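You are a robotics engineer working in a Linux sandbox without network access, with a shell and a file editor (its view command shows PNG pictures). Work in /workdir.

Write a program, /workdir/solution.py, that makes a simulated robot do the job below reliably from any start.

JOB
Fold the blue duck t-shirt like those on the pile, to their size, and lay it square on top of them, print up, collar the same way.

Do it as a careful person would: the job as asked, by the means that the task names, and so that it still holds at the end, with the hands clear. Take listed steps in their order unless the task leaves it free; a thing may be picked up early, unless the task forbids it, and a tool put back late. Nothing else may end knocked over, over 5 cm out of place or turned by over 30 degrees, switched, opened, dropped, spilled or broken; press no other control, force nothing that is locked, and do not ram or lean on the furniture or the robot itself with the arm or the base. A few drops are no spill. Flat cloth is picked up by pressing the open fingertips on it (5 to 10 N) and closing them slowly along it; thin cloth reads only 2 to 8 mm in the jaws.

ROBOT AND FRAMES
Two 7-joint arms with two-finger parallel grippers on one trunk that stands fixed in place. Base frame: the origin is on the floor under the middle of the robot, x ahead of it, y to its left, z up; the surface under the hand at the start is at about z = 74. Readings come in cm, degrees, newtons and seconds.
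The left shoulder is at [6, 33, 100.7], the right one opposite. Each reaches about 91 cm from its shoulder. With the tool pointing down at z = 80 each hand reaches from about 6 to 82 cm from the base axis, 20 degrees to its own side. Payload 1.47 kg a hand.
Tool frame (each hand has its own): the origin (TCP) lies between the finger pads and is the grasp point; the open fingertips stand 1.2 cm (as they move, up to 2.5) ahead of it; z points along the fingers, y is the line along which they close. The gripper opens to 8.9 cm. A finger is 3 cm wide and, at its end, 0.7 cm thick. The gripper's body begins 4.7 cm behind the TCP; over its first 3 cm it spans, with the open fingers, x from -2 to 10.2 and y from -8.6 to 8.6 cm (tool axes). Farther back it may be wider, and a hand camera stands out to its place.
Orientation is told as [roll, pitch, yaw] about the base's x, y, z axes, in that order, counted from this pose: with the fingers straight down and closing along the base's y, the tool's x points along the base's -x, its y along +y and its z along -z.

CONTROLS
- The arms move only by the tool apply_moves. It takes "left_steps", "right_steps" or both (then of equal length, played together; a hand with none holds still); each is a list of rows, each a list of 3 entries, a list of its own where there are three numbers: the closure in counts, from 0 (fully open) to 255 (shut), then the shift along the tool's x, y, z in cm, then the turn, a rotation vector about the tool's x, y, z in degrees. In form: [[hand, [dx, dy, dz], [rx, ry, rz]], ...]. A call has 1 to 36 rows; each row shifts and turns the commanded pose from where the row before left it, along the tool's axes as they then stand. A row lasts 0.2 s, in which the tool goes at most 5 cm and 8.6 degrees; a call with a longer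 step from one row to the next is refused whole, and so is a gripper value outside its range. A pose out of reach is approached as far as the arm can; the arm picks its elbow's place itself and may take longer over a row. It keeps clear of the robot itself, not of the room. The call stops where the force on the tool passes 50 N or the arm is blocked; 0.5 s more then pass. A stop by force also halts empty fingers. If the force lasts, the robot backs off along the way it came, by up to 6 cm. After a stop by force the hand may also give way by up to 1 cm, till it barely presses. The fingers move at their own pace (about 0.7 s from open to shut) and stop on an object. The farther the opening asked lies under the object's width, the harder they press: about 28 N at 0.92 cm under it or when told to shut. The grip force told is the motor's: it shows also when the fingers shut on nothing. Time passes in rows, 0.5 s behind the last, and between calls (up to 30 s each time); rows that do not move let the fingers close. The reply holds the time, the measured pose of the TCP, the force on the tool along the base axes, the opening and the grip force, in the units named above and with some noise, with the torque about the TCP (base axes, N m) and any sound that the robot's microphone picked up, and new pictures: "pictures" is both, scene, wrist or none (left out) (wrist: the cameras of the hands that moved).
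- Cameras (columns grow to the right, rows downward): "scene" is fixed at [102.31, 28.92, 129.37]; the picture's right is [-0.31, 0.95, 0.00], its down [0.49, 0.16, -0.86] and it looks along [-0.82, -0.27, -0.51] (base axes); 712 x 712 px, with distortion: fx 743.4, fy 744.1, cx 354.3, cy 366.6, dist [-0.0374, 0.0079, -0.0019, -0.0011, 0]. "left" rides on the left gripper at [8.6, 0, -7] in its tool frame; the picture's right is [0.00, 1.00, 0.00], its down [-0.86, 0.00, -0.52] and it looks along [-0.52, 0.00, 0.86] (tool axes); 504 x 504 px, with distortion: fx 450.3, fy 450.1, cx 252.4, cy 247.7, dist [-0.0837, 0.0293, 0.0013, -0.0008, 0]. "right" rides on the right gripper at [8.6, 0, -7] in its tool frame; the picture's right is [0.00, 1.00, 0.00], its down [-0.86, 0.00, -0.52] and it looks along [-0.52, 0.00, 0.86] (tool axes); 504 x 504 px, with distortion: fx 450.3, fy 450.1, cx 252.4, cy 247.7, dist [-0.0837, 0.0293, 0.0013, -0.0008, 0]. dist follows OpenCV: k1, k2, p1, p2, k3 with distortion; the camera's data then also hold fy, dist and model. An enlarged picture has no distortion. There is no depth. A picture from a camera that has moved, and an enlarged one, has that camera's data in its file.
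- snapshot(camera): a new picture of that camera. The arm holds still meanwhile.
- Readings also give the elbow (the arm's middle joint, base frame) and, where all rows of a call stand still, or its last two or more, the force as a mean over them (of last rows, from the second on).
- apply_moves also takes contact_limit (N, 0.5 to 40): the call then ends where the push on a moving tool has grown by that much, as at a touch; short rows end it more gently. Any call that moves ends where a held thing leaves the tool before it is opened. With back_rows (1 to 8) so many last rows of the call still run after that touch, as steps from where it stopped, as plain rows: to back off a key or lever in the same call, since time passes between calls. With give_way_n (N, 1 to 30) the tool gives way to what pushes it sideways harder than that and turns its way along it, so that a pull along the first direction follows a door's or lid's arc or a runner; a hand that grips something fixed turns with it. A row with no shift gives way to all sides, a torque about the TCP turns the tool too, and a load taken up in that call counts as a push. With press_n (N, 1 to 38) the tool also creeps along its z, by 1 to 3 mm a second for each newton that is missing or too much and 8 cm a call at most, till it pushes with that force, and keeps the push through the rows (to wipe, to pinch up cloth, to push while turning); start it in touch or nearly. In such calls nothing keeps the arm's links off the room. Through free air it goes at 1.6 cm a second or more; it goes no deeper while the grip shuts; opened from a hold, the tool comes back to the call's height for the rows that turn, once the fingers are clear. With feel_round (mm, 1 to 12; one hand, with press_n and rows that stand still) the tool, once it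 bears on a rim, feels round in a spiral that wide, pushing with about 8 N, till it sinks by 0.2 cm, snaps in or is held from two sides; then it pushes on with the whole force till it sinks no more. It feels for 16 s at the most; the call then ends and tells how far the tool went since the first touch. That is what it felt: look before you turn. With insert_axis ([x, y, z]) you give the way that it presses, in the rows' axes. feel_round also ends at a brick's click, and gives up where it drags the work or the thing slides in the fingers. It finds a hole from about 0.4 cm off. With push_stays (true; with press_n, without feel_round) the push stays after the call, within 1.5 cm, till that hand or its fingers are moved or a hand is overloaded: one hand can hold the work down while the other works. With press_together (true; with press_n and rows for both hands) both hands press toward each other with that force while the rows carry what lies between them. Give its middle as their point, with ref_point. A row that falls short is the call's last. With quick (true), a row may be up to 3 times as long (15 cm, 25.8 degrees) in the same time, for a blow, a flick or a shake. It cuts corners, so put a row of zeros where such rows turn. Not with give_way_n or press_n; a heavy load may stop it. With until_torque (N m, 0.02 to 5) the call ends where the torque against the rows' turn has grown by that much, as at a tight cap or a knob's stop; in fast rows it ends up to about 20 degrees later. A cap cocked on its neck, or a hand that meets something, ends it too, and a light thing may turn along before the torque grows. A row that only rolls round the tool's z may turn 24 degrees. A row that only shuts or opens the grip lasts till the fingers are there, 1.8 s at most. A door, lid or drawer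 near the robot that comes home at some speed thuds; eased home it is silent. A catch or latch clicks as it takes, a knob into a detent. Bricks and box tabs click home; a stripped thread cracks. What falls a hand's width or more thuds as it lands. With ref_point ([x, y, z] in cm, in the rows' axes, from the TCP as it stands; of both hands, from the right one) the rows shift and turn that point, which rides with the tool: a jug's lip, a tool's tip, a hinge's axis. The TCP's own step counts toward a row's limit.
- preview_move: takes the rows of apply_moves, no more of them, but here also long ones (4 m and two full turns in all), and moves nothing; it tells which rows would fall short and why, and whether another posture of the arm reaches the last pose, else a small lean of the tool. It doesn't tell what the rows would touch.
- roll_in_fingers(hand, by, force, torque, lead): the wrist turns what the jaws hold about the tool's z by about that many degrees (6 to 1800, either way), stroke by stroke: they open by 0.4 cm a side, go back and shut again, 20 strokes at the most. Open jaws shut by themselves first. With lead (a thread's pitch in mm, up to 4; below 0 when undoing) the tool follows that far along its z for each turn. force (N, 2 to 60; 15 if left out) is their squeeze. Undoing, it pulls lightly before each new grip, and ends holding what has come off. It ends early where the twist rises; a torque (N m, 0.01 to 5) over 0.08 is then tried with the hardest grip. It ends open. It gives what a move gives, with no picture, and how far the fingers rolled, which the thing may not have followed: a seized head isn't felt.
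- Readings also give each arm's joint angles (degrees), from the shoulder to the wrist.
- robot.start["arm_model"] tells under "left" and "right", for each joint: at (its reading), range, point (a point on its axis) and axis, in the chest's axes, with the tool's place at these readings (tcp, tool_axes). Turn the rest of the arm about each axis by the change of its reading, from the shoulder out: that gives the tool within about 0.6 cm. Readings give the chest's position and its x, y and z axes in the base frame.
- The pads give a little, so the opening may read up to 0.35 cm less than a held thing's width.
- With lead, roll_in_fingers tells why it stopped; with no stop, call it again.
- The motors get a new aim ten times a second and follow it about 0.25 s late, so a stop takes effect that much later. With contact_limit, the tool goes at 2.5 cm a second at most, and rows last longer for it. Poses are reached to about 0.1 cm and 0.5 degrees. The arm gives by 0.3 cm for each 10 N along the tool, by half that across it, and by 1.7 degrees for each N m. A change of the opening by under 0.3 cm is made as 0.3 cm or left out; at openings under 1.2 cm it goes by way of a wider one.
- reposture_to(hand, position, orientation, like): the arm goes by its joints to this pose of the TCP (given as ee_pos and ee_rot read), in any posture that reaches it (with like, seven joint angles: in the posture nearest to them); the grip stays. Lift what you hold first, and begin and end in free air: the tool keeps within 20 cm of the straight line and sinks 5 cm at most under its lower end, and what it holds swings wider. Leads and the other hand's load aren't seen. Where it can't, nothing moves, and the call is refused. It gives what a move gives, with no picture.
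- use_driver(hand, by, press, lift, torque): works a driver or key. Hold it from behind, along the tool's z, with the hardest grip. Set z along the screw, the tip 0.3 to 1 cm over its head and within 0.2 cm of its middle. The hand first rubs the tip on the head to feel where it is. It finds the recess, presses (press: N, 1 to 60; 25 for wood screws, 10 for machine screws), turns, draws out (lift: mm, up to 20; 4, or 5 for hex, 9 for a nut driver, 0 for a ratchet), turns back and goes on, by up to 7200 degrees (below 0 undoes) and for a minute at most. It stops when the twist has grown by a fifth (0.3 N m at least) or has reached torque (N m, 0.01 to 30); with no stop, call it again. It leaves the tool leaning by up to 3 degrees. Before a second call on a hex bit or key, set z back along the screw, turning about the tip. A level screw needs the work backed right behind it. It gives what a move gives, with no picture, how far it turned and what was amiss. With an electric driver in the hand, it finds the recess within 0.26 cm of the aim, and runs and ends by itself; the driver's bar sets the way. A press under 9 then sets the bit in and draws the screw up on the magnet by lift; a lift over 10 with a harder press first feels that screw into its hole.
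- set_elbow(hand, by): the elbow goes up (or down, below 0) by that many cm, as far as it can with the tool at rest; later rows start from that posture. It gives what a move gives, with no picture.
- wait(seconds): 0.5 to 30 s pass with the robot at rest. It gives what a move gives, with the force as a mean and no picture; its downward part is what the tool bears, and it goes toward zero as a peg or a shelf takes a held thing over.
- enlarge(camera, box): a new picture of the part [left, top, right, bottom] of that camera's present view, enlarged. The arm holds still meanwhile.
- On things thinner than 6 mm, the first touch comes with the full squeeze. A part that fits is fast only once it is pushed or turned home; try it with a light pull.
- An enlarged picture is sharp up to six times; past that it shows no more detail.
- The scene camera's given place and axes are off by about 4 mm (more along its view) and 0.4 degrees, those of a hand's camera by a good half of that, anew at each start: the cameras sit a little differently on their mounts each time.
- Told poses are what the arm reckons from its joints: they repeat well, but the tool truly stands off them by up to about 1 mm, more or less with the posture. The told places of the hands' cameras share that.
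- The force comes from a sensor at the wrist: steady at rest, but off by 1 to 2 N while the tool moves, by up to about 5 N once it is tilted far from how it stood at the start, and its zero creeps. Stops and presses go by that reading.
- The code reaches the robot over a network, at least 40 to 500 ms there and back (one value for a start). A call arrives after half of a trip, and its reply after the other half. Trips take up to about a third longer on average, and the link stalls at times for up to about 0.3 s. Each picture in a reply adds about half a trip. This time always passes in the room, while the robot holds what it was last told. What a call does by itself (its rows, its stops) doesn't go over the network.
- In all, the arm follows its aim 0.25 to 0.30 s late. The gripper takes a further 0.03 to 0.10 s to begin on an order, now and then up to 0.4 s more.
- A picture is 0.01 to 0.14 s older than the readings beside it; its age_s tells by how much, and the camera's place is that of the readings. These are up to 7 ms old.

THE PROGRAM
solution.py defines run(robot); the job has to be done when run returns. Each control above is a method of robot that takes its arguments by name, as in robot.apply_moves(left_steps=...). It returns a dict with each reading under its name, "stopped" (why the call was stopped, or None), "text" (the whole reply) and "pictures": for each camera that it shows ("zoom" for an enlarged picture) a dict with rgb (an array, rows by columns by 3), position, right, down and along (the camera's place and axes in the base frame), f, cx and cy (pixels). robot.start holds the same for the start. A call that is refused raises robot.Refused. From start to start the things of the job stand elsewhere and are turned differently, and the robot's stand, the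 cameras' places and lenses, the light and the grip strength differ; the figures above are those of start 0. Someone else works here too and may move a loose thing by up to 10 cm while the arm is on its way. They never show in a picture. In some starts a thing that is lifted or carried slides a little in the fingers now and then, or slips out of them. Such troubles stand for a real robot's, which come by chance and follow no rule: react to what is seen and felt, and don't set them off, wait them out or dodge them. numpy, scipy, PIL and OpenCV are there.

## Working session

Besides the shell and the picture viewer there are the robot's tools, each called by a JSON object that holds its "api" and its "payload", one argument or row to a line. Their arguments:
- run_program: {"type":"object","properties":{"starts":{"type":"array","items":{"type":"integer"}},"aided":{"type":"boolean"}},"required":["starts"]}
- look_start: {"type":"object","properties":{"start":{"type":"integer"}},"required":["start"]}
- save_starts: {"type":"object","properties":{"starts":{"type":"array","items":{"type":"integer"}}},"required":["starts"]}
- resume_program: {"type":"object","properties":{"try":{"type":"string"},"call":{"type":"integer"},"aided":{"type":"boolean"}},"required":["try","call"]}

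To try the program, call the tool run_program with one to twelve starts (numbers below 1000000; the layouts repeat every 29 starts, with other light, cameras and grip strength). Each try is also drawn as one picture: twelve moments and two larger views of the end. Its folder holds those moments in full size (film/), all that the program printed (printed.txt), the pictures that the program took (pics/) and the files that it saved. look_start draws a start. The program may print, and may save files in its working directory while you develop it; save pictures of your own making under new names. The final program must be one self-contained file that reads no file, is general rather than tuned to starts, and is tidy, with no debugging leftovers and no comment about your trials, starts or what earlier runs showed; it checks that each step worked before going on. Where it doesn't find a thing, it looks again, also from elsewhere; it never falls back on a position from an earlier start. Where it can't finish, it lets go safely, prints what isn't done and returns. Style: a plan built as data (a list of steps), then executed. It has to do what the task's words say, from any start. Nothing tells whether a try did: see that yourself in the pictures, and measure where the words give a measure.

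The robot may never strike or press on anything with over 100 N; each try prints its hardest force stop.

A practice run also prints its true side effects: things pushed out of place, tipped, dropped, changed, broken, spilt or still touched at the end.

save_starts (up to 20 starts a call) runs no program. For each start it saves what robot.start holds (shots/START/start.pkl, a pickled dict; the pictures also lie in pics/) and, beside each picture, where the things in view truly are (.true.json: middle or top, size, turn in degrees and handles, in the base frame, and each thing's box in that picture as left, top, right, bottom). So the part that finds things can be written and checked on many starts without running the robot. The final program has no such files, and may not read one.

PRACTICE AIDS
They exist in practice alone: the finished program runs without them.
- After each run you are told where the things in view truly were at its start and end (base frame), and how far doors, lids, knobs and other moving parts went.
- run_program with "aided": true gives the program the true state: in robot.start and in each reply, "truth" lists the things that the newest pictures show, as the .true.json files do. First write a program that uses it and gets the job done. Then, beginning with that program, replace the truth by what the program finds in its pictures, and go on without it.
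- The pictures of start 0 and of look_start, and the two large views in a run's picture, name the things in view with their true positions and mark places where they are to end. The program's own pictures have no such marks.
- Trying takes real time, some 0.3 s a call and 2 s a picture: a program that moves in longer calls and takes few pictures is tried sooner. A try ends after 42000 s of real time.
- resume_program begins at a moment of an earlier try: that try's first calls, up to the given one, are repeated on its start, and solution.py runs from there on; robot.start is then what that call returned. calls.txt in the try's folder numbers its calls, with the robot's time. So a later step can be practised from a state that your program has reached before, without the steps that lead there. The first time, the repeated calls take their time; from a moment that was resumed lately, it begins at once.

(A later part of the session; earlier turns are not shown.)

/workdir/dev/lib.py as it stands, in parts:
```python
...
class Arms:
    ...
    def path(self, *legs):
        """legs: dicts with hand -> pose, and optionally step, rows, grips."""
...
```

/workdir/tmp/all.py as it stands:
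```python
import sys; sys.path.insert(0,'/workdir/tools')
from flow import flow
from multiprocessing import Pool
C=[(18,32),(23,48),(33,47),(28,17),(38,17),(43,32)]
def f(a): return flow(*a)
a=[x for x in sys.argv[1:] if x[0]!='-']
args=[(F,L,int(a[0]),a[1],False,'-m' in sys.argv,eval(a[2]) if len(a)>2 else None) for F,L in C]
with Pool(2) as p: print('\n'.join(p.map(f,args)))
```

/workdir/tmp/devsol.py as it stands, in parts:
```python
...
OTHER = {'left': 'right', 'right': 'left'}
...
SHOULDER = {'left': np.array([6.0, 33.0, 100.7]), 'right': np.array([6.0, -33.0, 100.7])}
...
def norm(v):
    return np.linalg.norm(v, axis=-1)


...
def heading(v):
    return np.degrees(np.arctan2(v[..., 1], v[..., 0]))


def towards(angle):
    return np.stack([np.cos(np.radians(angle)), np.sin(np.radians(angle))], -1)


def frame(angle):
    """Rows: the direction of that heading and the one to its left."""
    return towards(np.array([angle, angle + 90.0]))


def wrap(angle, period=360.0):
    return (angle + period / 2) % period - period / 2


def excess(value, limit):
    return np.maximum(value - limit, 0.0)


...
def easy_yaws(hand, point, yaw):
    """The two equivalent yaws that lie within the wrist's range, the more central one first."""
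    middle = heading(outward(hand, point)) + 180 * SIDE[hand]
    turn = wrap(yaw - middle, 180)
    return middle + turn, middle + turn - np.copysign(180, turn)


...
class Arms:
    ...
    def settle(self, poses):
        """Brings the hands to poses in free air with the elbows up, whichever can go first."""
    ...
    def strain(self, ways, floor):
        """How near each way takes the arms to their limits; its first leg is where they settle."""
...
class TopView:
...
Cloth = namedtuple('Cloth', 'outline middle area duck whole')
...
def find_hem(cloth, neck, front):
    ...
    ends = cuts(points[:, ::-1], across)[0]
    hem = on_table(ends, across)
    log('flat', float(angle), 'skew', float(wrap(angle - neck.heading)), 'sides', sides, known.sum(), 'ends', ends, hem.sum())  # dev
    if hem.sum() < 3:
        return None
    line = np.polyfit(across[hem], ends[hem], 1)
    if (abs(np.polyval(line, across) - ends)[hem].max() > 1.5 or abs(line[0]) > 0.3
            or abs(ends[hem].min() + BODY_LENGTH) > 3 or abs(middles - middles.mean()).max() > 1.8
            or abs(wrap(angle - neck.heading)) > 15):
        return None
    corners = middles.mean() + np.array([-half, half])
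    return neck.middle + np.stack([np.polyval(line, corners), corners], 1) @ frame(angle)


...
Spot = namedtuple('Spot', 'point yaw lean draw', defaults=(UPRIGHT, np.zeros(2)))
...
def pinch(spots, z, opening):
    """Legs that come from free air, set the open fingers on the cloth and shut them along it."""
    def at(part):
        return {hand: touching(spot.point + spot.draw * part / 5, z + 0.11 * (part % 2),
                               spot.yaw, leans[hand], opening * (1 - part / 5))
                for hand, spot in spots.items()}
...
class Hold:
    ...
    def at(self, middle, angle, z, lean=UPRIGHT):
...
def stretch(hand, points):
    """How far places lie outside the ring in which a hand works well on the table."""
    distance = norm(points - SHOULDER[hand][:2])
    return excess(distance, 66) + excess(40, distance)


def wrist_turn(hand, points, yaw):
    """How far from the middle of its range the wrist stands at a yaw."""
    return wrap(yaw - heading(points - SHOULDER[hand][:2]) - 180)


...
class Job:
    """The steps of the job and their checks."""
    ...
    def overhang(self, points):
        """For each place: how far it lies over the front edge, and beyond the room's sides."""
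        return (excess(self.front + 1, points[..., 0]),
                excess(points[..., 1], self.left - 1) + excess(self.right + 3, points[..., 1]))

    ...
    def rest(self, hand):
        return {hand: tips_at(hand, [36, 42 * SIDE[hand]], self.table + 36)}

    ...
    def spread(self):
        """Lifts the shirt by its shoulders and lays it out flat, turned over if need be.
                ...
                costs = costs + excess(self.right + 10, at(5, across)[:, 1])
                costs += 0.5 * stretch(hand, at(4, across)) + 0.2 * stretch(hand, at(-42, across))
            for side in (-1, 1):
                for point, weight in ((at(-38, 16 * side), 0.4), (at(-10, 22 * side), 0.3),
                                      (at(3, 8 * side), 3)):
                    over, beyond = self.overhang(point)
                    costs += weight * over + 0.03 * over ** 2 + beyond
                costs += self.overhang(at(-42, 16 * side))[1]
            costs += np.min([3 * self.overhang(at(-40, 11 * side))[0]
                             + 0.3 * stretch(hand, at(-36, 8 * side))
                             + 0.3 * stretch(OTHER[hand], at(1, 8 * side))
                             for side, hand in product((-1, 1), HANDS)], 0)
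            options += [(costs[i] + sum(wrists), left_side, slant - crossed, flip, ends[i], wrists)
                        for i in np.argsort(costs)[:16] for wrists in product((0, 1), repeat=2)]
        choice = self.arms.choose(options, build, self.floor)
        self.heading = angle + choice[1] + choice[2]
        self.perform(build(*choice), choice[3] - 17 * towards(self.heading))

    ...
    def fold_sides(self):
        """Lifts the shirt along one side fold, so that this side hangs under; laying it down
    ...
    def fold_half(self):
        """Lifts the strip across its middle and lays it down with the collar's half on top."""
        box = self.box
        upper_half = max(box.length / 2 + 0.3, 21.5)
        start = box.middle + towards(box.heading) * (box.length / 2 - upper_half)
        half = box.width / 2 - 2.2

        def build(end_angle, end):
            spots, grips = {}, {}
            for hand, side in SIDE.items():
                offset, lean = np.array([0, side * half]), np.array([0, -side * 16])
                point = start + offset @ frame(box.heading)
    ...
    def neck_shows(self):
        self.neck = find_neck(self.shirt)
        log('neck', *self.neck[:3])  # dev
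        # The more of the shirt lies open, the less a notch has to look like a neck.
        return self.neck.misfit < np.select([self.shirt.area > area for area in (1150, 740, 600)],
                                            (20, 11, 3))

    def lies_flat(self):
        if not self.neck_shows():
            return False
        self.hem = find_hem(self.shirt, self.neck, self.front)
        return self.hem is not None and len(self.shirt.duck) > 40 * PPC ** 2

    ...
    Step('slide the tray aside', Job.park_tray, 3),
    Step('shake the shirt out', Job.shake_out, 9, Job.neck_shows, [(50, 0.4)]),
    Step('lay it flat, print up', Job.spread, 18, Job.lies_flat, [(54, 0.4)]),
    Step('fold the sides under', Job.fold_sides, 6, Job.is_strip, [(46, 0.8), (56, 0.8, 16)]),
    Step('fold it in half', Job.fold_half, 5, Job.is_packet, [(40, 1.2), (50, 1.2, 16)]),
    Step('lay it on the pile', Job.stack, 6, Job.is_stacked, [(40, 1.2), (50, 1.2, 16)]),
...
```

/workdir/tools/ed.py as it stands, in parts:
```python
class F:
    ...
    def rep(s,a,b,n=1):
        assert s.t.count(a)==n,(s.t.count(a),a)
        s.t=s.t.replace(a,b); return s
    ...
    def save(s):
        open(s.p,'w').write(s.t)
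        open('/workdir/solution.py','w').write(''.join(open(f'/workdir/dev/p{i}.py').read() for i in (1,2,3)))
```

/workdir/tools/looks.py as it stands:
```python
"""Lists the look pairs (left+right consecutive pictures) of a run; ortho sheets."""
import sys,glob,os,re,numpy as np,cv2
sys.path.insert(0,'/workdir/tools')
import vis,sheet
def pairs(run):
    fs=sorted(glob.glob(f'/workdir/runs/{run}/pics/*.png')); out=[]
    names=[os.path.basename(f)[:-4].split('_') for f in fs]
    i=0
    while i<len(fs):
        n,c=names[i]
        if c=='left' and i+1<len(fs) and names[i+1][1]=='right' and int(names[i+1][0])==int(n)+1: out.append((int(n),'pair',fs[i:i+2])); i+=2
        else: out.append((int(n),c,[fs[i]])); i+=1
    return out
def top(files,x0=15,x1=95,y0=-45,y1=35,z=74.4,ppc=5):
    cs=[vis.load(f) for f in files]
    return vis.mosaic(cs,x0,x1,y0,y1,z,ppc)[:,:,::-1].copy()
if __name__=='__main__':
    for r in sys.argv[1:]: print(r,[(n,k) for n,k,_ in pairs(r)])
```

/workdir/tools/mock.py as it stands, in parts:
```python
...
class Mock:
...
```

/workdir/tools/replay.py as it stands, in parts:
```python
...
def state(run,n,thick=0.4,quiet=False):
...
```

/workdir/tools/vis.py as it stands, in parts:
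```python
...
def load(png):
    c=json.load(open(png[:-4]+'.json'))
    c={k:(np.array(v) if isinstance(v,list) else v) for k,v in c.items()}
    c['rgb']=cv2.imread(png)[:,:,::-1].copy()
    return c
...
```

View /workdir/tmp/lb.png

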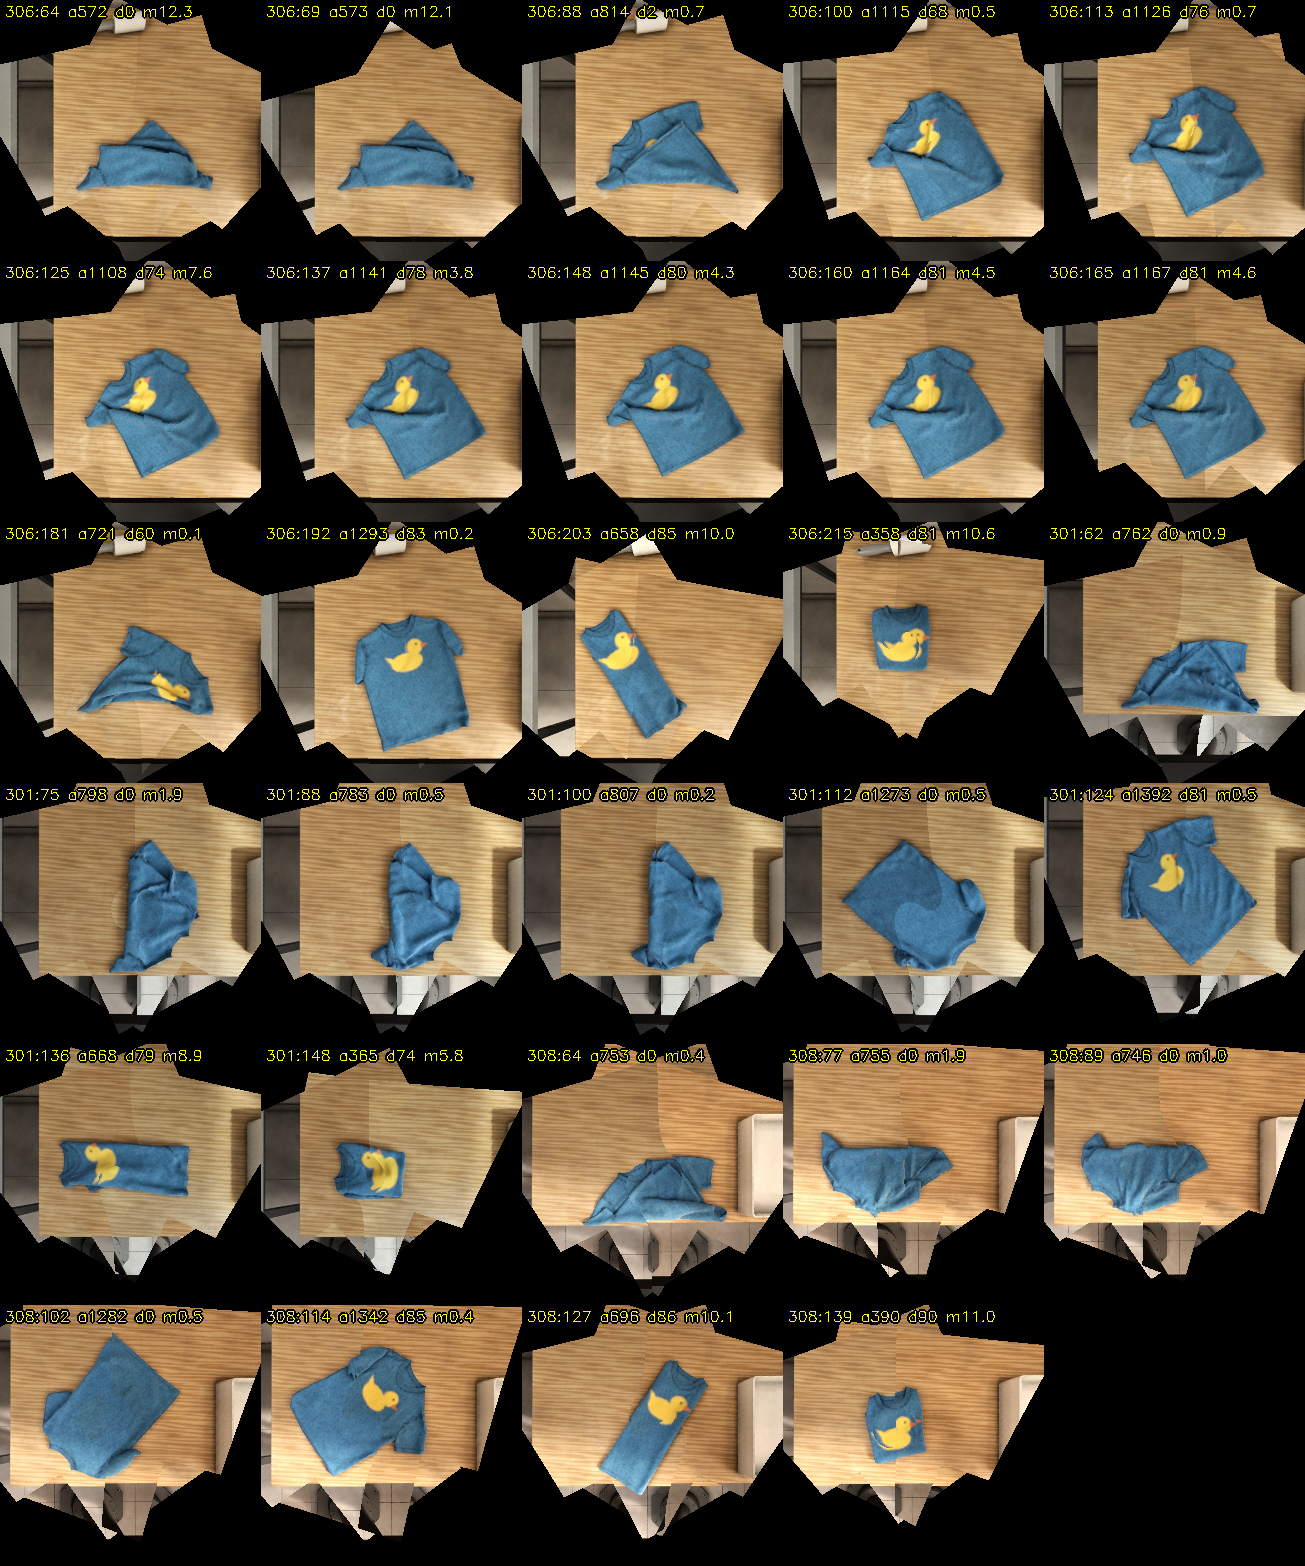

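```bash
cd /workdir && cat > tools/calib.py <<'E'
"""Planned against actual lay-downs; saves the states that were spread."""
import sys,pickle,re; sys.path[:0]=['/workdir/tools','/workdir','/workdir/tmp']
import looks,vis,numpy as np,replay,devsol as S
from multiprocessing import Pool
def one(r):
    P=[n for n,k,f in looks.pairs(r) if k=='pair' and n>45]; res=[]
    for a,b in zip(P,P[1:]):
        if not 10<=b-a<=13: continue
        try: job,m,out=replay.state(r,a)
        except Exception: continue
        if job.shirt.area<690 or not job.neck_shows(): continue
        try: j2=replay.state(r,b)[0]
        except Exception: continue
        if j2.shirt.area<1080: continue
        got={}
        ch=job.arms.choose
        def choose(o,bb,f): got['c']=ch(o,bb,f); return got['c']
        job.arms.choose=choose; job.perform=lambda *a:0
        try: job.spread()
        except S.Setback: continue
        flat=j2.lies_flat(); n=j2.neck
        rec=dict(run=r,a=a,F=job.front,L=job.left,tray=job.tray,shirt=tuple(job.shirt),after=tuple(j2.shirt),choice=got['c'],heading=job.heading)
        if n.middle is not None and n.misfit<20:
            h=S.heading(n.middle-j2.hem.mean(0)) if j2.hem is not None else np.nan
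            d=S.frame(job.heading)@(n.middle-got['c'][3])
            print(f"{r[9:]}:{a} F{job.front:.0f} area {job.shirt.area:.0f} side {got['c'][0]:2d} flip {got['c'][2]:3.0f} head {S.wrap(job.heading):5.0f} end {got['c'][3].round()} neck off {d.round(1)} dhead {S.wrap(h-job.heading):5.1f} skew {S.wrap(h-n.heading):5.1f} misfit {n.misfit:.1f} flat {flat}",flush=True)
        res.append(rec)
    return res
if __name__=='__main__':
    with Pool(2) as p: R=sum(p.map(one,sys.argv[1:],1),[])
    pickle.dump(R,open('/workdir/tmp/spreads.pkl','wb'))
E
timeout 570 python tools/calib.py $(ls runs | grep '^02[37]_') 2>&1 | sort -k2,2 
```

```text
306:100 F18 area 1118 side  1 flip   0 head    45 end [58.  1.] neck off [ 5.4 -0.5] dhead   nan skew   nan misfit 0.7 flat False
306:113 F18 area 1129 side  1 flip   0 head    45 end [58.  1.] neck off [4.7 0.1] dhead   nan skew   nan misfit 7.4 flat False
306:125 F18 area 1111 side  1 flip   0 head    45 end [58.  1.] neck off [4.7 0.3] dhead   nan skew   nan misfit 4.3 flat False
306:137 F18 area 1144 side  1 flip   0 head    45 end [58.  1.] neck off [5.9 0.1] dhead   nan skew   nan misfit 3.8 flat False
306:148 F18 area 1149 side  1 flip   0 head    45 end [58.  1.] neck off [ 5.5 -0.1] dhead   nan skew   nan misfit 4.7 flat False
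306:181 F18 area 724 side  1 flip   0 head    15 end [62. -3.] neck off [4.4 0.6] dhead  -0.4 skew  -1.5 misfit 0.3 flat True
306:88 F18 area 817 side  1 flip   0 head    45 end [58.  1.] neck off [4.8 0.8] dhead   nan skew   nan misfit 0.4 flat False
317:110 F18 area 861 side  1 flip   0 head    45 end [58.  0.] neck off [ 4.7 -0.1] dhead  -2.6 skew  -0.8 misfit 0.3 flat True
213:101 F23 area 1029 side -1 flip   0 head  -120 end [ 43. -26.] neck off [ 4.9 -0.5] dhead  -3.8 skew  -0.5 misfit 1.1 flat True
215:94 F23 area 922 side  1 flip   0 head    60 end [55.  9.] neck off [4.4 0.1] dhead  -1.3 skew  -2.8 misfit 0.2 flat True
220:172 F23 area 753 side  1 flip 180 head   120 end [43. 28.] neck off [4.6 0.3] dhead  -4.9 skew   6.2 misfit 1.1 flat False
220:184 F23 area 1236 side -1 flip 180 head    30 end [71. 12.] neck off [-6.7 -8.3] dhead -14.9 skew  -1.7 misfit 1.4 flat True
231:65 F23 area 877 side  1 flip   0 head    45 end [63. 21.] neck off [-11.4 -15.7] dhead -90.6 skew  -0.2 misfit 0.8 flat True
297:86 F23 area 920 side  1 flip   0 head    60 end [55. 20.] neck off [ 4.6 -0.4] dhead  -1.5 skew   0.8 misfit 0.4 flat True
312:63 F23 area 923 side  1 flip   0 head    60 end [55. 10.] neck off [4.7 0.1] dhead   0.2 skew   0.6 misfit 0.1 flat True
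206:137 F28 area 798 side  1 flip 180 head  -120 end [ 44. -26.] neck off [  4.1 -11.4] dhead   nan skew   nan misfit 0.7 flat False
206:148 F28 area 1213 side -1 flip 180 head    45 end [68. -2.] neck off [8.2 1.5] dhead   3.2 skew   0.3 misfit 1.1 flat True
294:76 F28 area 1293 side -1 flip 180 head    45 end [68.  0.] neck off [7.4 1.4] dhead   0.4 skew   1.5 misfit 0.7 flat True
304:70 F28 area 938 side  1 flip   0 head    60 end [60. 20.] neck off [4.  0.3] dhead  -0.5 skew   1.6 misfit 0.3 flat True
203:87 F33 area 903 side  1 flip   0 head    60 end [65. 19.] neck off [7.9 0.9] dhead   4.5 skew  -0.8 misfit 0.3 flat True
204:95 F33 area 951 side  1 flip   0 head    45 end [73.  6.] neck off [ 6.5 -0.1] dhead   0.9 skew  -1.3 misfit 0.1 flat True
209:100 F33 area 863 side  1 flip   0 head    60 end [65.  2.] neck off [-33.9   5.1] dhead 173.8 skew   4.1 misfit 2.0 flat False
209:113 F33 area 1235 side -1 flip 180 head    45 end [73.  2.] neck off [ 7.5 -0.2] dhead  -1.0 skew -11.9 misfit 10.8 flat True
211:88 F33 area 922 side  1 flip   0 head    45 end [73.  5.] neck off [6.9 0.7] dhead   2.3 skew  -2.7 misfit 0.1 flat True
212:115 F33 area 814 side -1 flip   0 head  -135 end [45. -9.] neck off [ 4. -0.] dhead   2.2 skew   0.1 misfit 0.8 flat False
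212:170 F33 area 800 side  1 flip 180 head  -135 end [45. -9.] neck off [ 4.5 -0.6] dhead   nan skew   nan misfit 11.1 flat False
212:181 F33 area 1180 side -1 flip   0 head  -135 end [45. -9.] neck off [6.  1.4] dhead  -4.2 skew -11.8 misfit 5.8 flat True
301:100 F34 area 809 side -1 flip   0 head  -135 end [ 46. -15.] neck off [ 5.2 -0.8] dhead   2.3 skew   0.1 misfit 0.4 flat False
301:112 F34 area 1277 side -1 flip 180 head    45 end [74.  5.] neck off [8.8 1.3] dhead  -1.0 skew  -5.0 misfit 0.5 flat True
218:198 F38 area 1325 side -1 flip   0 head   135 end [50. 19.] neck off [ 6.8 -0.3] dhead  -5.4 skew  -5.5 misfit 0.1 flat True
218:71 F38 area 846 side  1 flip   0 head    60 end [70. 15.] neck off [ 3.6 -1.6] dhead   nan skew   nan misfit 0.1 flat False
308:102 F38 area 1286 side -1 flip 180 head   -60 end [70. -2.] neck off [8.4 1.4] dhead  -0.7 skew   1.1 misfit 0.5 flat True
308:89 F38 area 748 side -1 flip   0 head   120 end [54. 22.] neck off [5.2 4.5] dhead   nan skew   nan misfit 0.5 flat False
205:94 F43 area 907 side  1 flip   0 head    60 end [75.  6.] neck off [7.3 0. ] dhead   2.8 skew  -4.1 misfit 0.5 flat True
303:168 F43 area 804 side  1 flip   0 head    60 end [75.  6.] neck off [8.7 5.5] dhead   nan skew   nan misfit 13.4 flat False
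303:258 F43 area 857 side  1 flip 180 head  -120 end [ 55. -18.] neck off [ 5.7 -4.3] dhead -12.7 skew   2.1 misfit 2.0 flat False
303:269 F43 area 1310 side -1 flip 180 head    60 end [71. 10.] neck off [9.9 2.1] dhead   nan skew   nan misfit 10.6 flat False
303:63 F43 area 776 side  1 flip 180 head   120 end [55. 22.] neck off [4.2 0.2] dhead   nan skew   nan misfit 4.9 flat False
303:76 F43 area 1207 side -1 flip 180 head    30 end [75. 14.] neck off [ 5.7 -3.3] dhead   1.5 skew  -3.4 misfit 0.2 flat True
```

```bash
cd /workdir && cat > tmp/reach.py <<'E'
import sys; sys.path[:0]=['/workdir/tools','/workdir','/workdir/tmp']
import mock,numpy as np,devsol as S
S.log=lambda *a:0
j=S.Job(mock.Mock(0,render=False)); j.tray=np.array([57.,-60,-90]); j.arms.settle({**j.rest('left'),**j.rest('right')})
R=np.arange(64,88,2); print('     ',R)
for off in (0,15,30,45,60,75,90):
    ways=[S.pinch({'left':S.Spot(S.SHOULDER['left'][:2]+r*S.towards(-15),S.easy_yaws('left',S.SHOULDER['left'][:2]+r*S.towards(-15),-15+off)[0])},74.05,5.0) for r in R]
    print(off,round(np.cos(np.radians(off)),2),j.arms.strain(ways,j.floor).round().astype(int))
E
python tmp/reach.py
cat > tools/place.py <<'E'
"""How often a planned lay-down can be folded. usage: place.py module"""
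import sys,pickle,importlib; sys.path[:0]=['/workdir/tools','/workdir','/workdir/tmp']
import mock,numpy as np
from multiprocessing import Pool
S=importlib.import_module(sys.argv[1]); S.log=lambda *a:0
R=pickle.load(open('/workdir/tmp/spreads.pkl','rb'))
flat=S.Cloth(*[r for r in R if r['run'].endswith('215')][0]['after'])
j=S.Job.__new__(S.Job); j.shirt=flat; j.front=0; j.lies_flat(); N0,H0=j.neck.middle,S.heading(j.neck.middle-j.hem.mean(0))
def nominal(neck,h,up):
    f=lambda p:(p-N0)@S.frame(H0).T@S.frame(h)+neck
    return S.Cloth(f(flat.outline),f(flat.middle),flat.area,f(flat.duck) if up else np.zeros((0,2)),True)
I=[r for r in R if r['shirt'][2]<1080 and r['a']<260 and (r['run'][9:],r['a']) not in (('301',100),('308',89),('212',115))]
def one(arg):
    k,(F,L)=arg; r=I[k]; rng=np.random.default_rng(k*100+F+L)
    job=S.Job(mock.Mock(0,render=False)); job.front,job.left=F,L; job.tray=np.array([max(min(F+21,57),F+16),max(L-85,-60),-90.])
    d=np.array([max(F+2,36)-max(r['F']+2,36),np.clip(-5,job.right+30,L-24)-np.clip(-5,r['tray'][1]+42.5,r['L']-24)]); c=S.Cloth(*r['shirt'])
    job.shirt=c._replace(outline=c.outline+d,middle=c.middle+d,duck=c.duck+d)
    got={}; ch=job.arms.choose
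    def choose(o,b,f): got['c']=ch(o,b,f); return got['c']
    job.arms.choose=choose; job.perform=lambda *a:0
    def land(up):
        e=got['e']; off=4.5+3.5*np.clip((e[0]-60)/12,0,1)
        return nominal(e+np.array([off+rng.normal()*1.0,rng.normal()*1.8])@S.frame(got['h']),got['h']+rng.normal()*4,up)
    tag=f"F{F} L{L} {r['run'][9:]}:{r['a']}"
    for n in range(2):
        job.neck_shows(); sure=n>0 or len(job.shirt.duck)>96 and job.neck.misfit<2
        try: job.spread()
        except S.Setback: return tag,F,'spread%d'%n,0
        got['e'],got['h']=got['c'][3],job.heading; tag+=f" > {S.wrap(job.heading):.0f} {got['e'].round()}"
        if sure: break
        job.shirt=land(k%3==0)
        if k%3==0: break
    ok=0
    for _ in range(3):
        job.shirt=land(True)
        if not job.lies_flat(): tag+=' notflat'; continue
        try: job.fold_sides(); ok+=1
        except S.Setback: pass
    return tag,F,'fold',ok
if __name__=='__main__':
    T=eval(sys.argv[2]); 
    with Pool(2) as p: O=p.map(one,[(k,t) for t in T for k in range(len(I))],1)
    for o in O:
        if o[3]<3: print(o)
    for F in sorted({t[0] for t in T}): print(F,'%.2f'%(np.mean([o[3] for o in O if o[1]==F])/3))
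E
time timeout 560 python tools/place.py devsol "[(43,32),(38,37),(38,17)]"
```

```text
      [64 66 68 70 72 74 76 78 80 82 84 86]
0 1.0 [0 0 0 0 0 0 0 0 0 0 0 1]
15 0.97 [0 0 0 0 0 0 0 0 0 0 0 0]
30 0.87 [0 0 0 0 0 0 0 0 0 0 0 2]
45 0.71 [  0   0   0   0   0   0   0   0   0   2 174 453]
60 0.5 [  0   0   0   0   0   0   0   7  67 208 461 186]
75 0.26 [  0   0   0   0   0   6 294  73 381 157 148 713]
90 0.0 [  0   0   0   0   0  74 382 223  86 107 119 423]
('F43 L32 212:170 > -120 [ 55. -18.] > 60 [71. 10.]', 43, 'fold', 2)
('F43 L32 220:172', 43, 'spread0', 0)
('F43 L32 306:181', 43, 'spread0', 0)
('F38 L17 206:137 > -150 [ 46. -22.]', 38, 'fold', 2)
('F38 L17 220:139 > -150 [ 46. -22.]', 38, 'fold', 1)
('F38 L17 303:258 > -150 [ 46. -22.]', 38, 'fold', 2)
('F38 L17 306:181', 38, 'spread0', 0)
38 0.95
43 0.90
real	1m45.539s
user	3m24.851s
sys	0m1.872s
```

```bash
cd /workdir && cp tmp/devsol.py tmp/oldsol.py && cat > tmp/e_v.py <<'E'
import sys; sys.path.insert(0,'/workdir/tools')
from ed import F
F('p2.py').rep("abs(wrap(angle - neck.heading)) > 15","abs(wrap(angle - neck.heading)) > 22").save()
f=F('p3.py')
f.rep('''def wrist_turn(''','''def pinch_cost(hand, points, yaw):
    """What speaks against pinching at places; a hand reaches farthest along its fingers' width."""
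    offsets = points - SHOULDER[hand][:2]
    farthest = 68 + 15 * abs(offsets @ towards(yaw)) / norm(offsets)
    return 0.3 * stretch(hand, points) + 3 * excess(norm(offsets), farthest)


def wrist_turn(''')
f.rep("""            costs += np.min([3 * self.overhang(at(-40, 11 * side))[0]
                             + 0.3 * stretch(hand, at(-36, 8 * side))
                             + 0.3 * stretch(OTHER[hand], at(1, 8 * side))
""","""            # One of the side folds has to come to lie on the table, with both its ends in reach.
            costs += np.min([3 * self.overhang(at(-39, 11 * side))[0]
                             + pinch_cost(hand, at(-34, 8 * side), heading(axes[0]))
                             + pinch_cost(OTHER[hand], at(4, 8 * side), heading(axes[0]))
""")
f.rep("max(box.length / 2 + 0.3, 21.5)","max(box.length / 2 + 0.7, 21.8)")
f.rep("Job.shake_out, 9,","Job.shake_out, 14,").rep("Job.spread, 18,","Job.spread, 28,").rep("Job.fold_sides, 6,","Job.fold_sides, 8,").rep("Job.fold_half, 5,","Job.fold_half, 6,")
f.save()
E
python tmp/e_v.py; cat dev/p1.py dev/p2.py dev/p3.py > tmp/devsol.py; python tools/final.py
for a in "027_start303 179 fold_sides" "027_start303 280 fold_sides" "027_start303 76 spread" "027_start303 168 spread" "027_start303 269 spread" "023_start218 71 spread"; do echo "== $a"; python tools/replay.py $a 2>&1 | grep "^choose\|SETB\|WARN\|Error" | sed 's/np.float64//g' | cut -c1-220; done
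timeout 400 python tools/place.py devsol "[(43,32),(38,37),(38,17)]"
```

```text
1380 lines
== 027_start303 179 fold_sides
choose fold_sides 144 120 cost 2.6 strain 1.2 {4: 0.5, 10: 0.7} 1 left 85 [57.3, -0.4]
== 027_start303 280 fold_sides
choose fold_sides 144 120 cost 2.6 strain 1.2 {4: 0.5, 10: 0.7} 1 left 85 [57.3, -0.4]
== 027_start303 76 spread
choose spread 576 240 cost 27.2 strain 0.0 {} -1 71.9 180 [79.3, -2.4] (0, 0)
== 027_start303 168 spread
choose spread 576 120 cost 15.8 strain 4.8 {3: 0.6, 10: 1.2, 11: 0.8, 14: 2.2} 1 102.4 0 [75.3, 5.6] (0, 0)
     WARN arms close 3.9 row 0 camera/camera
     WARN arms close 3.8 row 7 camera/camera
     WARN right camera low 75.4 row 12
== 027_start303 269 spread
choose spread 576 120 cost 21.2 strain 0.2 {} -1 13.8 180 [71.3, 9.6] (0, 0)
== 023_start218 71 spread
choose spread 576 120 cost 13.1 strain 0.8 {11: 0.7} 1 11.8 0 [70.4, 14.7] (0, 0)
('F43 L32 220:172', 43, 'spread0', 0)
('F43 L32 306:181', 43, 'spread0', 0)
('F38 L17 206:137 > -150 [ 46. -22.]', 38, 'fold', 2)
('F38 L17 220:139 > -150 [ 46. -22.]', 38, 'fold', 1)
('F38 L17 303:258 > -150 [ 46. -22.]', 38, 'fold', 2)
('F38 L17 306:181', 38, 'spread0', 0)
38 0.95
43 0.92
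```

```bash
cd /workdir && ls && wc -l solution.py dev/p?.py && diff <(cat dev_b6/solution.py) solution.py | head -120
```

```text
dev
dev_b1
dev_b2
dev_b3
dev_b4
dev_b5
dev_b6
keep
pics
runs
shots
solution.py
start0
tmp
tools
  1379 solution.py
   402 dev/p1.py
   262 dev/p2.py
   756 dev/p3.py
  2799 total
634c634
<             or abs(wrap(angle - neck.heading)) > 15):
---
>             or abs(wrap(angle - neck.heading)) > 22):
731a732,738
> def pinch_cost(hand, points, yaw):
>     """What speaks against pinching at places; a hand reaches farthest along its fingers' width."""
>     offsets = points - SHOULDER[hand][:2]
>     farthest = 68 + 15 * abs(offsets @ towards(yaw)) / norm(offsets)
>     return 0.3 * stretch(hand, points) + 3 * excess(norm(offsets), farthest)
> 
> 
1097,1099c1104,1107
<             costs += np.min([3 * self.overhang(at(-40, 11 * side))[0]
<                              + 0.3 * stretch(hand, at(-36, 8 * side))
<                              + 0.3 * stretch(OTHER[hand], at(1, 8 * side))
---
>             # One of the side folds has to come to lie on the table, with both its ends in reach.
>             costs += np.min([3 * self.overhang(at(-39, 11 * side))[0]
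>                              + pinch_cost(hand, at(-34, 8 * side), heading(axes[0]))
>                              + pinch_cost(OTHER[hand], at(4, 8 * side), heading(axes[0]))
1172c1180
<         upper_half = max(box.length / 2 + 0.3, 21.5)
---
>         upper_half = max(box.length / 2 + 0.7, 21.8)
1316,1319c1324,1327
<     Step('shake the shirt out', Job.shake_out, 9, Job.neck_shows, [(50, 0.4)]),
<     Step('lay it flat, print up', Job.spread, 18, Job.lies_flat, [(54, 0.4)]),
<     Step('fold the sides under', Job.fold_sides, 6, Job.is_strip, [(46, 0.8), (56, 0.8, 16)]),
<     Step('fold it in half', Job.fold_half, 5, Job.is_packet, [(40, 1.2), (50, 1.2, 16)]),
---
>     Step('shake the shirt out', Job.shake_out, 14, Job.neck_shows, [(50, 0.4)]),
>     Step('lay it flat, print up', Job.spread, 28, Job.lies_flat, [(54, 0.4)]),
>     Step('fold the sides under', Job.fold_sides, 8, Job.is_strip, [(46, 0.8), (56, 0.8, 16)]),
>     Step('fold it in half', Job.fold_half, 6, Job.is_packet, [(40, 1.2), (50, 1.2, 16)]),
```

```bash
cd /workdir && cat dev/p?.py > tmp/devsol.py && (timeout 500 python tmp/all.py 0 up 2>&1 | tail -15)
```

```text
lay it flat, print up: the result does not look right
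lay it flat, print up: the result does not look right
lay it flat, print up: the result does not look right
== F=18 L=32 v0 up mirror=False steps=10 done=True sim=248 cpu=6

== F=23 L=48 v0 up mirror=False steps=10 done=True sim=247 cpu=7

== F=33 L=47 v0 up mirror=False steps=10 done=True sim=249 cpu=7

== F=28 L=17 v0 up mirror=False steps=10 done=True sim=249 cpu=5

== F=38 L=17 v0 up mirror=False steps=10 done=True sim=251 cpu=5

== F=43 L=32 v0 up mirror=False steps=10 done=True sim=249 cpu=4
```

```bash
cd /workdir && sed -n 1,330p solution.py
```

```text
"""Fold the blue duck t-shirt and lay it square on the pile.

The tray is slid aside to make room. The shirt is passed from corner to corner until its neck
shows, laid flat by the shoulders, folded at the sides and in half, and carried to the pile.
Then the tray goes back. Lengths are in cm, angles in degrees, places in the base frame.
"""
import re
from collections import namedtuple
from contextlib import suppress
from itertools import product

import cv2
import numpy as np
from scipy import ndimage
from scipy.spatial.transform import Rotation

HANDS = ('left', 'right')
OTHER = {'left': 'right', 'right': 'left'}
SIDE = {'left': 1, 'right': -1}
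SHOULDER = {'left': np.array([6.0, 33.0, 100.7]), 'right': np.array([6.0, -33.0, 100.7])}
DOWN = np.diag([-1.0, 1.0, -1.0])   # the tool's axes with the fingers straight down
OPEN = 8.9                          # widest opening
TIP = 2.45                          # from the TCP to the shut fingertips
UPRIGHT = np.zeros(2)
PPC = 8                             # pixels per cm in views from above

TRAY_SIZE = np.array([25.0, 32.0])
TRAY_HEIGHT = 6.5
BODY_WIDTH, BODY_LENGTH, NECK_WIDTH = 31.5, 42.5, 10.5
PRINT_TO_COLLAR = np.array([14.4, 0.7])     # up the shirt, and to its left
TOLERANCE = 2.5


class Setback(Exception):
    """A step did not have the result that it should have."""


class DeadEnd(Setback):
    """A step cannot get any further from how the shirt lies."""


# ---------------------------------------------------------------- plane geometry

def norm(v):
    return np.linalg.norm(v, axis=-1)


def unit(v):
    return np.asarray(v, float) / max(norm(v), 1e-9)


def heading(v):
    return np.degrees(np.arctan2(v[..., 1], v[..., 0]))


def towards(angle):
    return np.stack([np.cos(np.radians(angle)), np.sin(np.radians(angle))], -1)


def frame(angle):
    """Rows: the direction of that heading and the one to its left."""
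    return towards(np.array([angle, angle + 90.0]))


def wrap(angle, period=360.0):
    return (angle + period / 2) % period - period / 2


def excess(value, limit):
    return np.maximum(value - limit, 0.0)


# ---------------------------------------------------------------- tool poses
# A pose is [x, y, z, yaw, lean x, lean y]. The fingers close across the yaw's heading; the lean
# points the way the fingertips do, and its length is their angle from straight down.

def axes_of(pose):
    pose = np.asarray(pose, float)
    zero = np.zeros(pose.shape[:-1])
    lean = Rotation.from_rotvec(np.stack([pose[..., 5], -pose[..., 4], zero], -1), degrees=True)
    yaw = Rotation.from_rotvec(np.stack([zero, zero, pose[..., 3]], -1), degrees=True)
    return (lean * yaw).as_matrix() @ DOWN


def fingers(lean):
    """Direction of the fingers at a lean."""
    lean = np.radians(lean)
    angle = norm(lean)[..., None]
    return np.concatenate([lean * np.sinc(angle / np.pi), -np.cos(angle)], -1)


def outward(hand, point):
    return unit(np.asarray(point[:2]) - SHOULDER[hand][:2])


def radius(hand, point):
    return norm(np.asarray(point[:2]) - SHOULDER[hand][:2])


def easy_yaws(hand, point, yaw):
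    """The two equivalent yaws that lie within the wrist's range, the more central one first."""
    middle = heading(outward(hand, point)) + 180 * SIDE[hand]
    turn = wrap(yaw - middle, 180)
    return middle + turn, middle + turn - np.copysign(180, turn)


def lean_to_reach(hand, tips, lean, way, most):
    """Adds to a lean, along a direction, until the wrist is within the arm's reach."""
    leans = lean + np.arange(0, most + 1, 2.0)[:, None] * way
    along = fingers(leans)
    wrist = tips - (24.7 + TIP) * along - SHOULDER[hand]
    ahead = (wrist * along).sum(1)
    span = np.hypot(ahead, norm(wrist - along * ahead[:, None]) - 7.6)
    return leans[np.argmin(excess(span, 61.5))]


def tips_at(hand, point, z, yaw=None, lean=UPRIGHT):
    """Pose with the shut fingertips at a place, leaning outward as far as the reach asks."""
    tips = np.array([point[0], point[1], z])
    if yaw is None:
        yaw = heading(outward(hand, tips)) + 180 * SIDE[hand]
    lean = lean_to_reach(hand, tips, lean, outward(hand, tips), 80)
    return np.concatenate([tips - TIP * fingers(lean), [yaw], lean])


def view_pose(hand, point, z, target):
    """Pose with the TCP as near a place as it gets, and the hand's camera looking at a target."""
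    out, farthest = outward(hand, point), 14 + np.sqrt(61 ** 2 - (z - 83.4) ** 2)
    point = SHOULDER[hand][:2] + out * np.clip(radius(hand, point), 38, farthest)
    pose = np.r_[point, z, heading(out) + 180 * SIDE[hand], out * 31]
    for _ in range(6):
        axes = axes_of(pose)
        miss = unit(target - pose[:3] - axes @ [8.6, 0, -7]) - axes @ [-0.52, 0, 0.86]
        pose[4:] += np.degrees(miss[:2])
    return pose


def touching(point, z, yaw, lean, opening):
    """Pose with the fingertips about a point and their lowest corner at a height."""
    pose = np.r_[point, 0.0, yaw, lean]
    axes = axes_of(pose)
    length = np.sqrt(5.5 ** 2 - (opening / 2 - 0.92) ** 2) - 3.0
    pose[:2] -= axes[:2, 2] * length
    pose[2] = z + np.abs(axes[2]) @ [1.1, opening / 2 + 0.7, length]
    return pose


def hover(hand, pose, z):
    """A pose in free air over another one, drawn back toward the hand's own side."""
    back = outward(hand, pose) * np.clip(radius(hand, pose) - 45, 0, 12)
    return tips_at(hand, pose[:2] - back + [0, 5 * SIDE[hand]], z, pose[3])


def elbow_up(hand, pose):
    """Joint angles near which the arm stands upright in the plane through a pose."""
    bearing = heading(outward(hand, pose))
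    roll = SIDE[hand] * (pose[3] - bearing) - 180
    return np.array([-SIDE[hand] * bearing, 0, 0, 110, 0, 55, roll])


def shifted(poses, across=UPRIGHT, up=0.0):
    return {hand: pose + np.r_[across, up, 0, 0, 0] for hand, pose in poses.items()}


# ---------------------------------------------------------------- the arms

# A straight move of the named hands: opening in cm (None keeps it), longest row, fewest rows.
Leg = namedtuple('Leg', 'poses opening step rows', defaults=(None, 4.8, 1))


class Chain:
    """Kinematics of one arm, for many postures at once."""

    def __init__(self, model, chest):
        self.zero, self.limits = np.radians(model['at']), np.radians(model['range'])
        self.points = np.array(model['point']) + chest
        self.axes = np.array(model['axis']) / norm(model['axis'])[:, None]
        self.tcp = np.array(model['tcp']) + chest
        self.tool = Rotation.from_matrix(np.transpose(model['tool_axes'])).as_matrix()

    def forward(self, joints):
        turn, shift = np.tile(np.eye(3), (len(joints), 1, 1)), np.zeros((len(joints), 3))
        points, axes = [], []
        for point, axis, angle in zip(self.points, self.axes, (joints - self.zero).T):
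            points.append(turn @ point + shift)
            axes.append(turn @ axis)
            turn = turn @ Rotation.from_rotvec(angle[:, None] * axis).as_matrix()
            shift = points[-1] - turn @ point
        return turn @ self.tcp + shift, turn @ self.tool, np.stack(points, 1), np.stack(axes, 1)

    def follow(self, joints, poses):
        """Least joint motion toward the poses; gives the joints, the miss and balls on the arm."""
        goal = axes_of(poses)
        for last in (False, False, True):
            tcp, tool, points, axes = self.forward(joints)
            twist = Rotation.from_matrix(goal @ tool.transpose(0, 2, 1)).as_rotvec()
            miss = np.concatenate([(poses[:, :3] - tcp) / 100, twist], 1)
            if last:
                return joints, norm(miss) * 100, self.balls(tcp, tool, points, axes)
            rates = np.concatenate([np.cross(axes, tcp[:, None] - points) / 100, axes], 2)
            square = rates.transpose(0, 2, 1) @ rates + 1e-4 * np.eye(6)
            change = (rates @ np.linalg.solve(square, miss[..., None]))[..., 0]
            joints = np.clip(joints + np.clip(change, -0.5, 0.5), *self.limits.T)

    @staticmethod
    def balls(tcp, tool, points, axes):
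        def on_tool(*offset):
            return tcp + tool @ np.array(offset)
        wrist = points[:, 4]
        way = np.sign(((wrist - points[:, 3]) * axes[:, 4]).sum(1))[:, None]
        crook = wrist - 22 * way * axes[:, 4]
        links = [(points[:, 0], points[:, 2], 5.5, 4), (points[:, 3], crook, 5.5, 2),
                 (crook, wrist, 4.8, 4), (on_tool(0, 0, -24.7), on_tool(0, 0, -9), 4.6, 4),
                 (on_tool(0, -4, -6), on_tool(0, 4, -6), 2.4, 2),
                 (on_tool(8.6, 0, -8), on_tool(5, 0, -10), 2.6, 2)]
        balls = [(a + (b - a) * t, size) for a, b, size, n in links for t in np.linspace(0, 1, n)]
        return np.stack([middle for middle, _ in balls], 1), np.array([size for _, size in balls])


class Arms:
    """Moves both hands along legs, and tells beforehand how well a way suits the arms."""

    def __init__(self, robot):
        self.robot, self.reply = robot, robot.start
        chest = np.array(robot.start['chest position'])
        self.chains = {hand: Chain(robot.start['arm_model'][hand], chest) for hand in HANDS}
        self.aim = {hand: self.measured(hand) for hand in HANDS}
        self.opening = dict.fromkeys(HANDS, OPEN)

    def measured(self, hand, near_yaw=None):
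        place = np.array(self.reply[hand + '_ee_pos'])
        turn = Rotation.from_euler('xyz', self.reply[hand + '_ee_rot'], degrees=True)
        along = turn.apply([0, 0, -1])
        lean = unit(along[:2]) * np.degrees(np.arccos(np.clip(-along[2], -1, 1)))
        level = Rotation.from_rotvec([-lean[1], lean[0], 0], degrees=True) * turn
        if near_yaw is None:
            last_joint = self.reply[hand + '_joint angles'][6]
            near_yaw = heading(outward(hand, place)) + SIDE[hand] * (last_joint + 175)
        return np.r_[place, near_yaw + wrap(heading(level.apply([1, 0, 0])) - near_yaw), lean]

    def track(self, legs):
        """Cuts legs into rows, each row given as a leg of its own."""
        at, rows = dict(self.aim), []
        for leg in legs:
            turn = 7.5 if leg.step <= 5 else 18.0
            moves = {hand: pose - at[hand] for hand, pose in leg.poses.items()}
            need = [max(norm(d[:3]) / leg.step, norm(d[3:]) / turn) for d in moves.values()]
            count = int(np.ceil(max(leg.rows, *need) - 1e-6))
            rows += [Leg({hand: at[hand] + d * (i + 1) / count for hand, d in moves.items()},
                         leg.opening, leg.step) for i in range(count)]
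            at.update(leg.poses)
        return rows

    def go(self, legs, **options):
        """Plays the legs. Where a row falls short, the rest goes on from where the hands are."""
        rows, shortfalls = self.track(legs), 0
        while rows:
            part, rows = rows[:36], rows[36:]
            steps = {hand: [] for hand in HANDS if any(hand in row.poses for row in part)}
            openings = []
            for row in part:
                if row.opening is not None:
                    self.opening.update(dict.fromkeys(row.poses, row.opening))
                openings.append(dict(self.opening))
                for hand in steps:
                    a, b = self.aim[hand], row.poses.get(hand, self.aim[hand])
                    back = axes_of(a).T
                    turn = Rotation.from_matrix(back @ axes_of(b)).as_rotvec(degrees=True)
                    steps[hand].append([int(round(255 * (1 - self.opening[hand] / OPEN))),
                                        (back @ (b[:3] - a[:3])).tolist(), turn.tolist()])
                    self.aim[hand] = b
            quick = {'quick': True} if any(row.step > 5 for row in part) else {}
            self.reply = self.robot.apply_moves(
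                **{hand + '_steps': steps[hand] for hand in steps}, **quick, **options)
            stopped = self.reply['stopped']
            cut = (re.search(r'row (\d+)', stopped or '')
                   or re.search(r'out of reach.*?row (\d+)', self.reply['text']))
            if cut or stopped:
                done = min(int(cut.group(1)), len(part)) if cut else 0
                self.opening = openings[done - 1]
                for hand in steps:
                    near = part[done - 1].poses.get(hand, self.aim[hand])[3] if cut else None
                    self.aim[hand] = self.measured(hand, near)
                if stopped:
                    if 'contact_limit' in options:
                        return
                    raise Setback(stopped)
                shortfalls += 1
                if shortfalls > 4:
                    raise Setback('a move was out of reach')
                rows = self.track(part[done:] + rows)


    def settle(self, poses):
        """Brings the hands to poses in free air with the elbows up, whichever can go first."""
        waiting, refusals = list(poses), 0
        while waiting and refusals < 2:
            hand = waiting.pop(0)
            turn = Rotation.from_matrix(axes_of(poses[hand]) @ DOWN).as_euler('xyz', degrees=True)
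            try:
                self.reply = self.robot.reposture_to(
                    hand=hand, position=poses[hand][:3].tolist(), orientation=turn.tolist(),
                    like=elbow_up(hand, poses[hand]).tolist())
                self.aim[hand] = self.measured(hand)
            except self.robot.Refused:
                refusals += 1
                waiting.append(hand)
        if waiting:
            self.go([Leg({hand: poses[hand] for hand in waiting})])

    def holding(self):
        return [hand for hand in HANDS
                if self.opening[hand] == 0 and self.reply[hand + '_opening'] > 0.12]

    def check_hold(self, hands):
        if set(hands) - set(self.holding()):
            raise Setback('the fingers hold nothing')

    def slackened(self, legs):
        """The legs with the hands nearer together, if they pull hard on the cloth between them."""
        across = unit(self.aim['right'][:2] - self.aim['left'][:2])
        left, right = (self.reply[hand + '_wrist_force'][:2] @ across for hand in HANDS)
        pull = min(left, -right)
        if pull < 12:
            return legs
        give = np.r_[across * min(pull / 15, 2.5), 0, 0, 0, 0]
        return [leg._replace(poses={hand: pose + SIDE[hand] * give
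                                    for hand, pose in leg.poses.items()})
                for leg in [Leg(dict(self.aim))] + legs]
```

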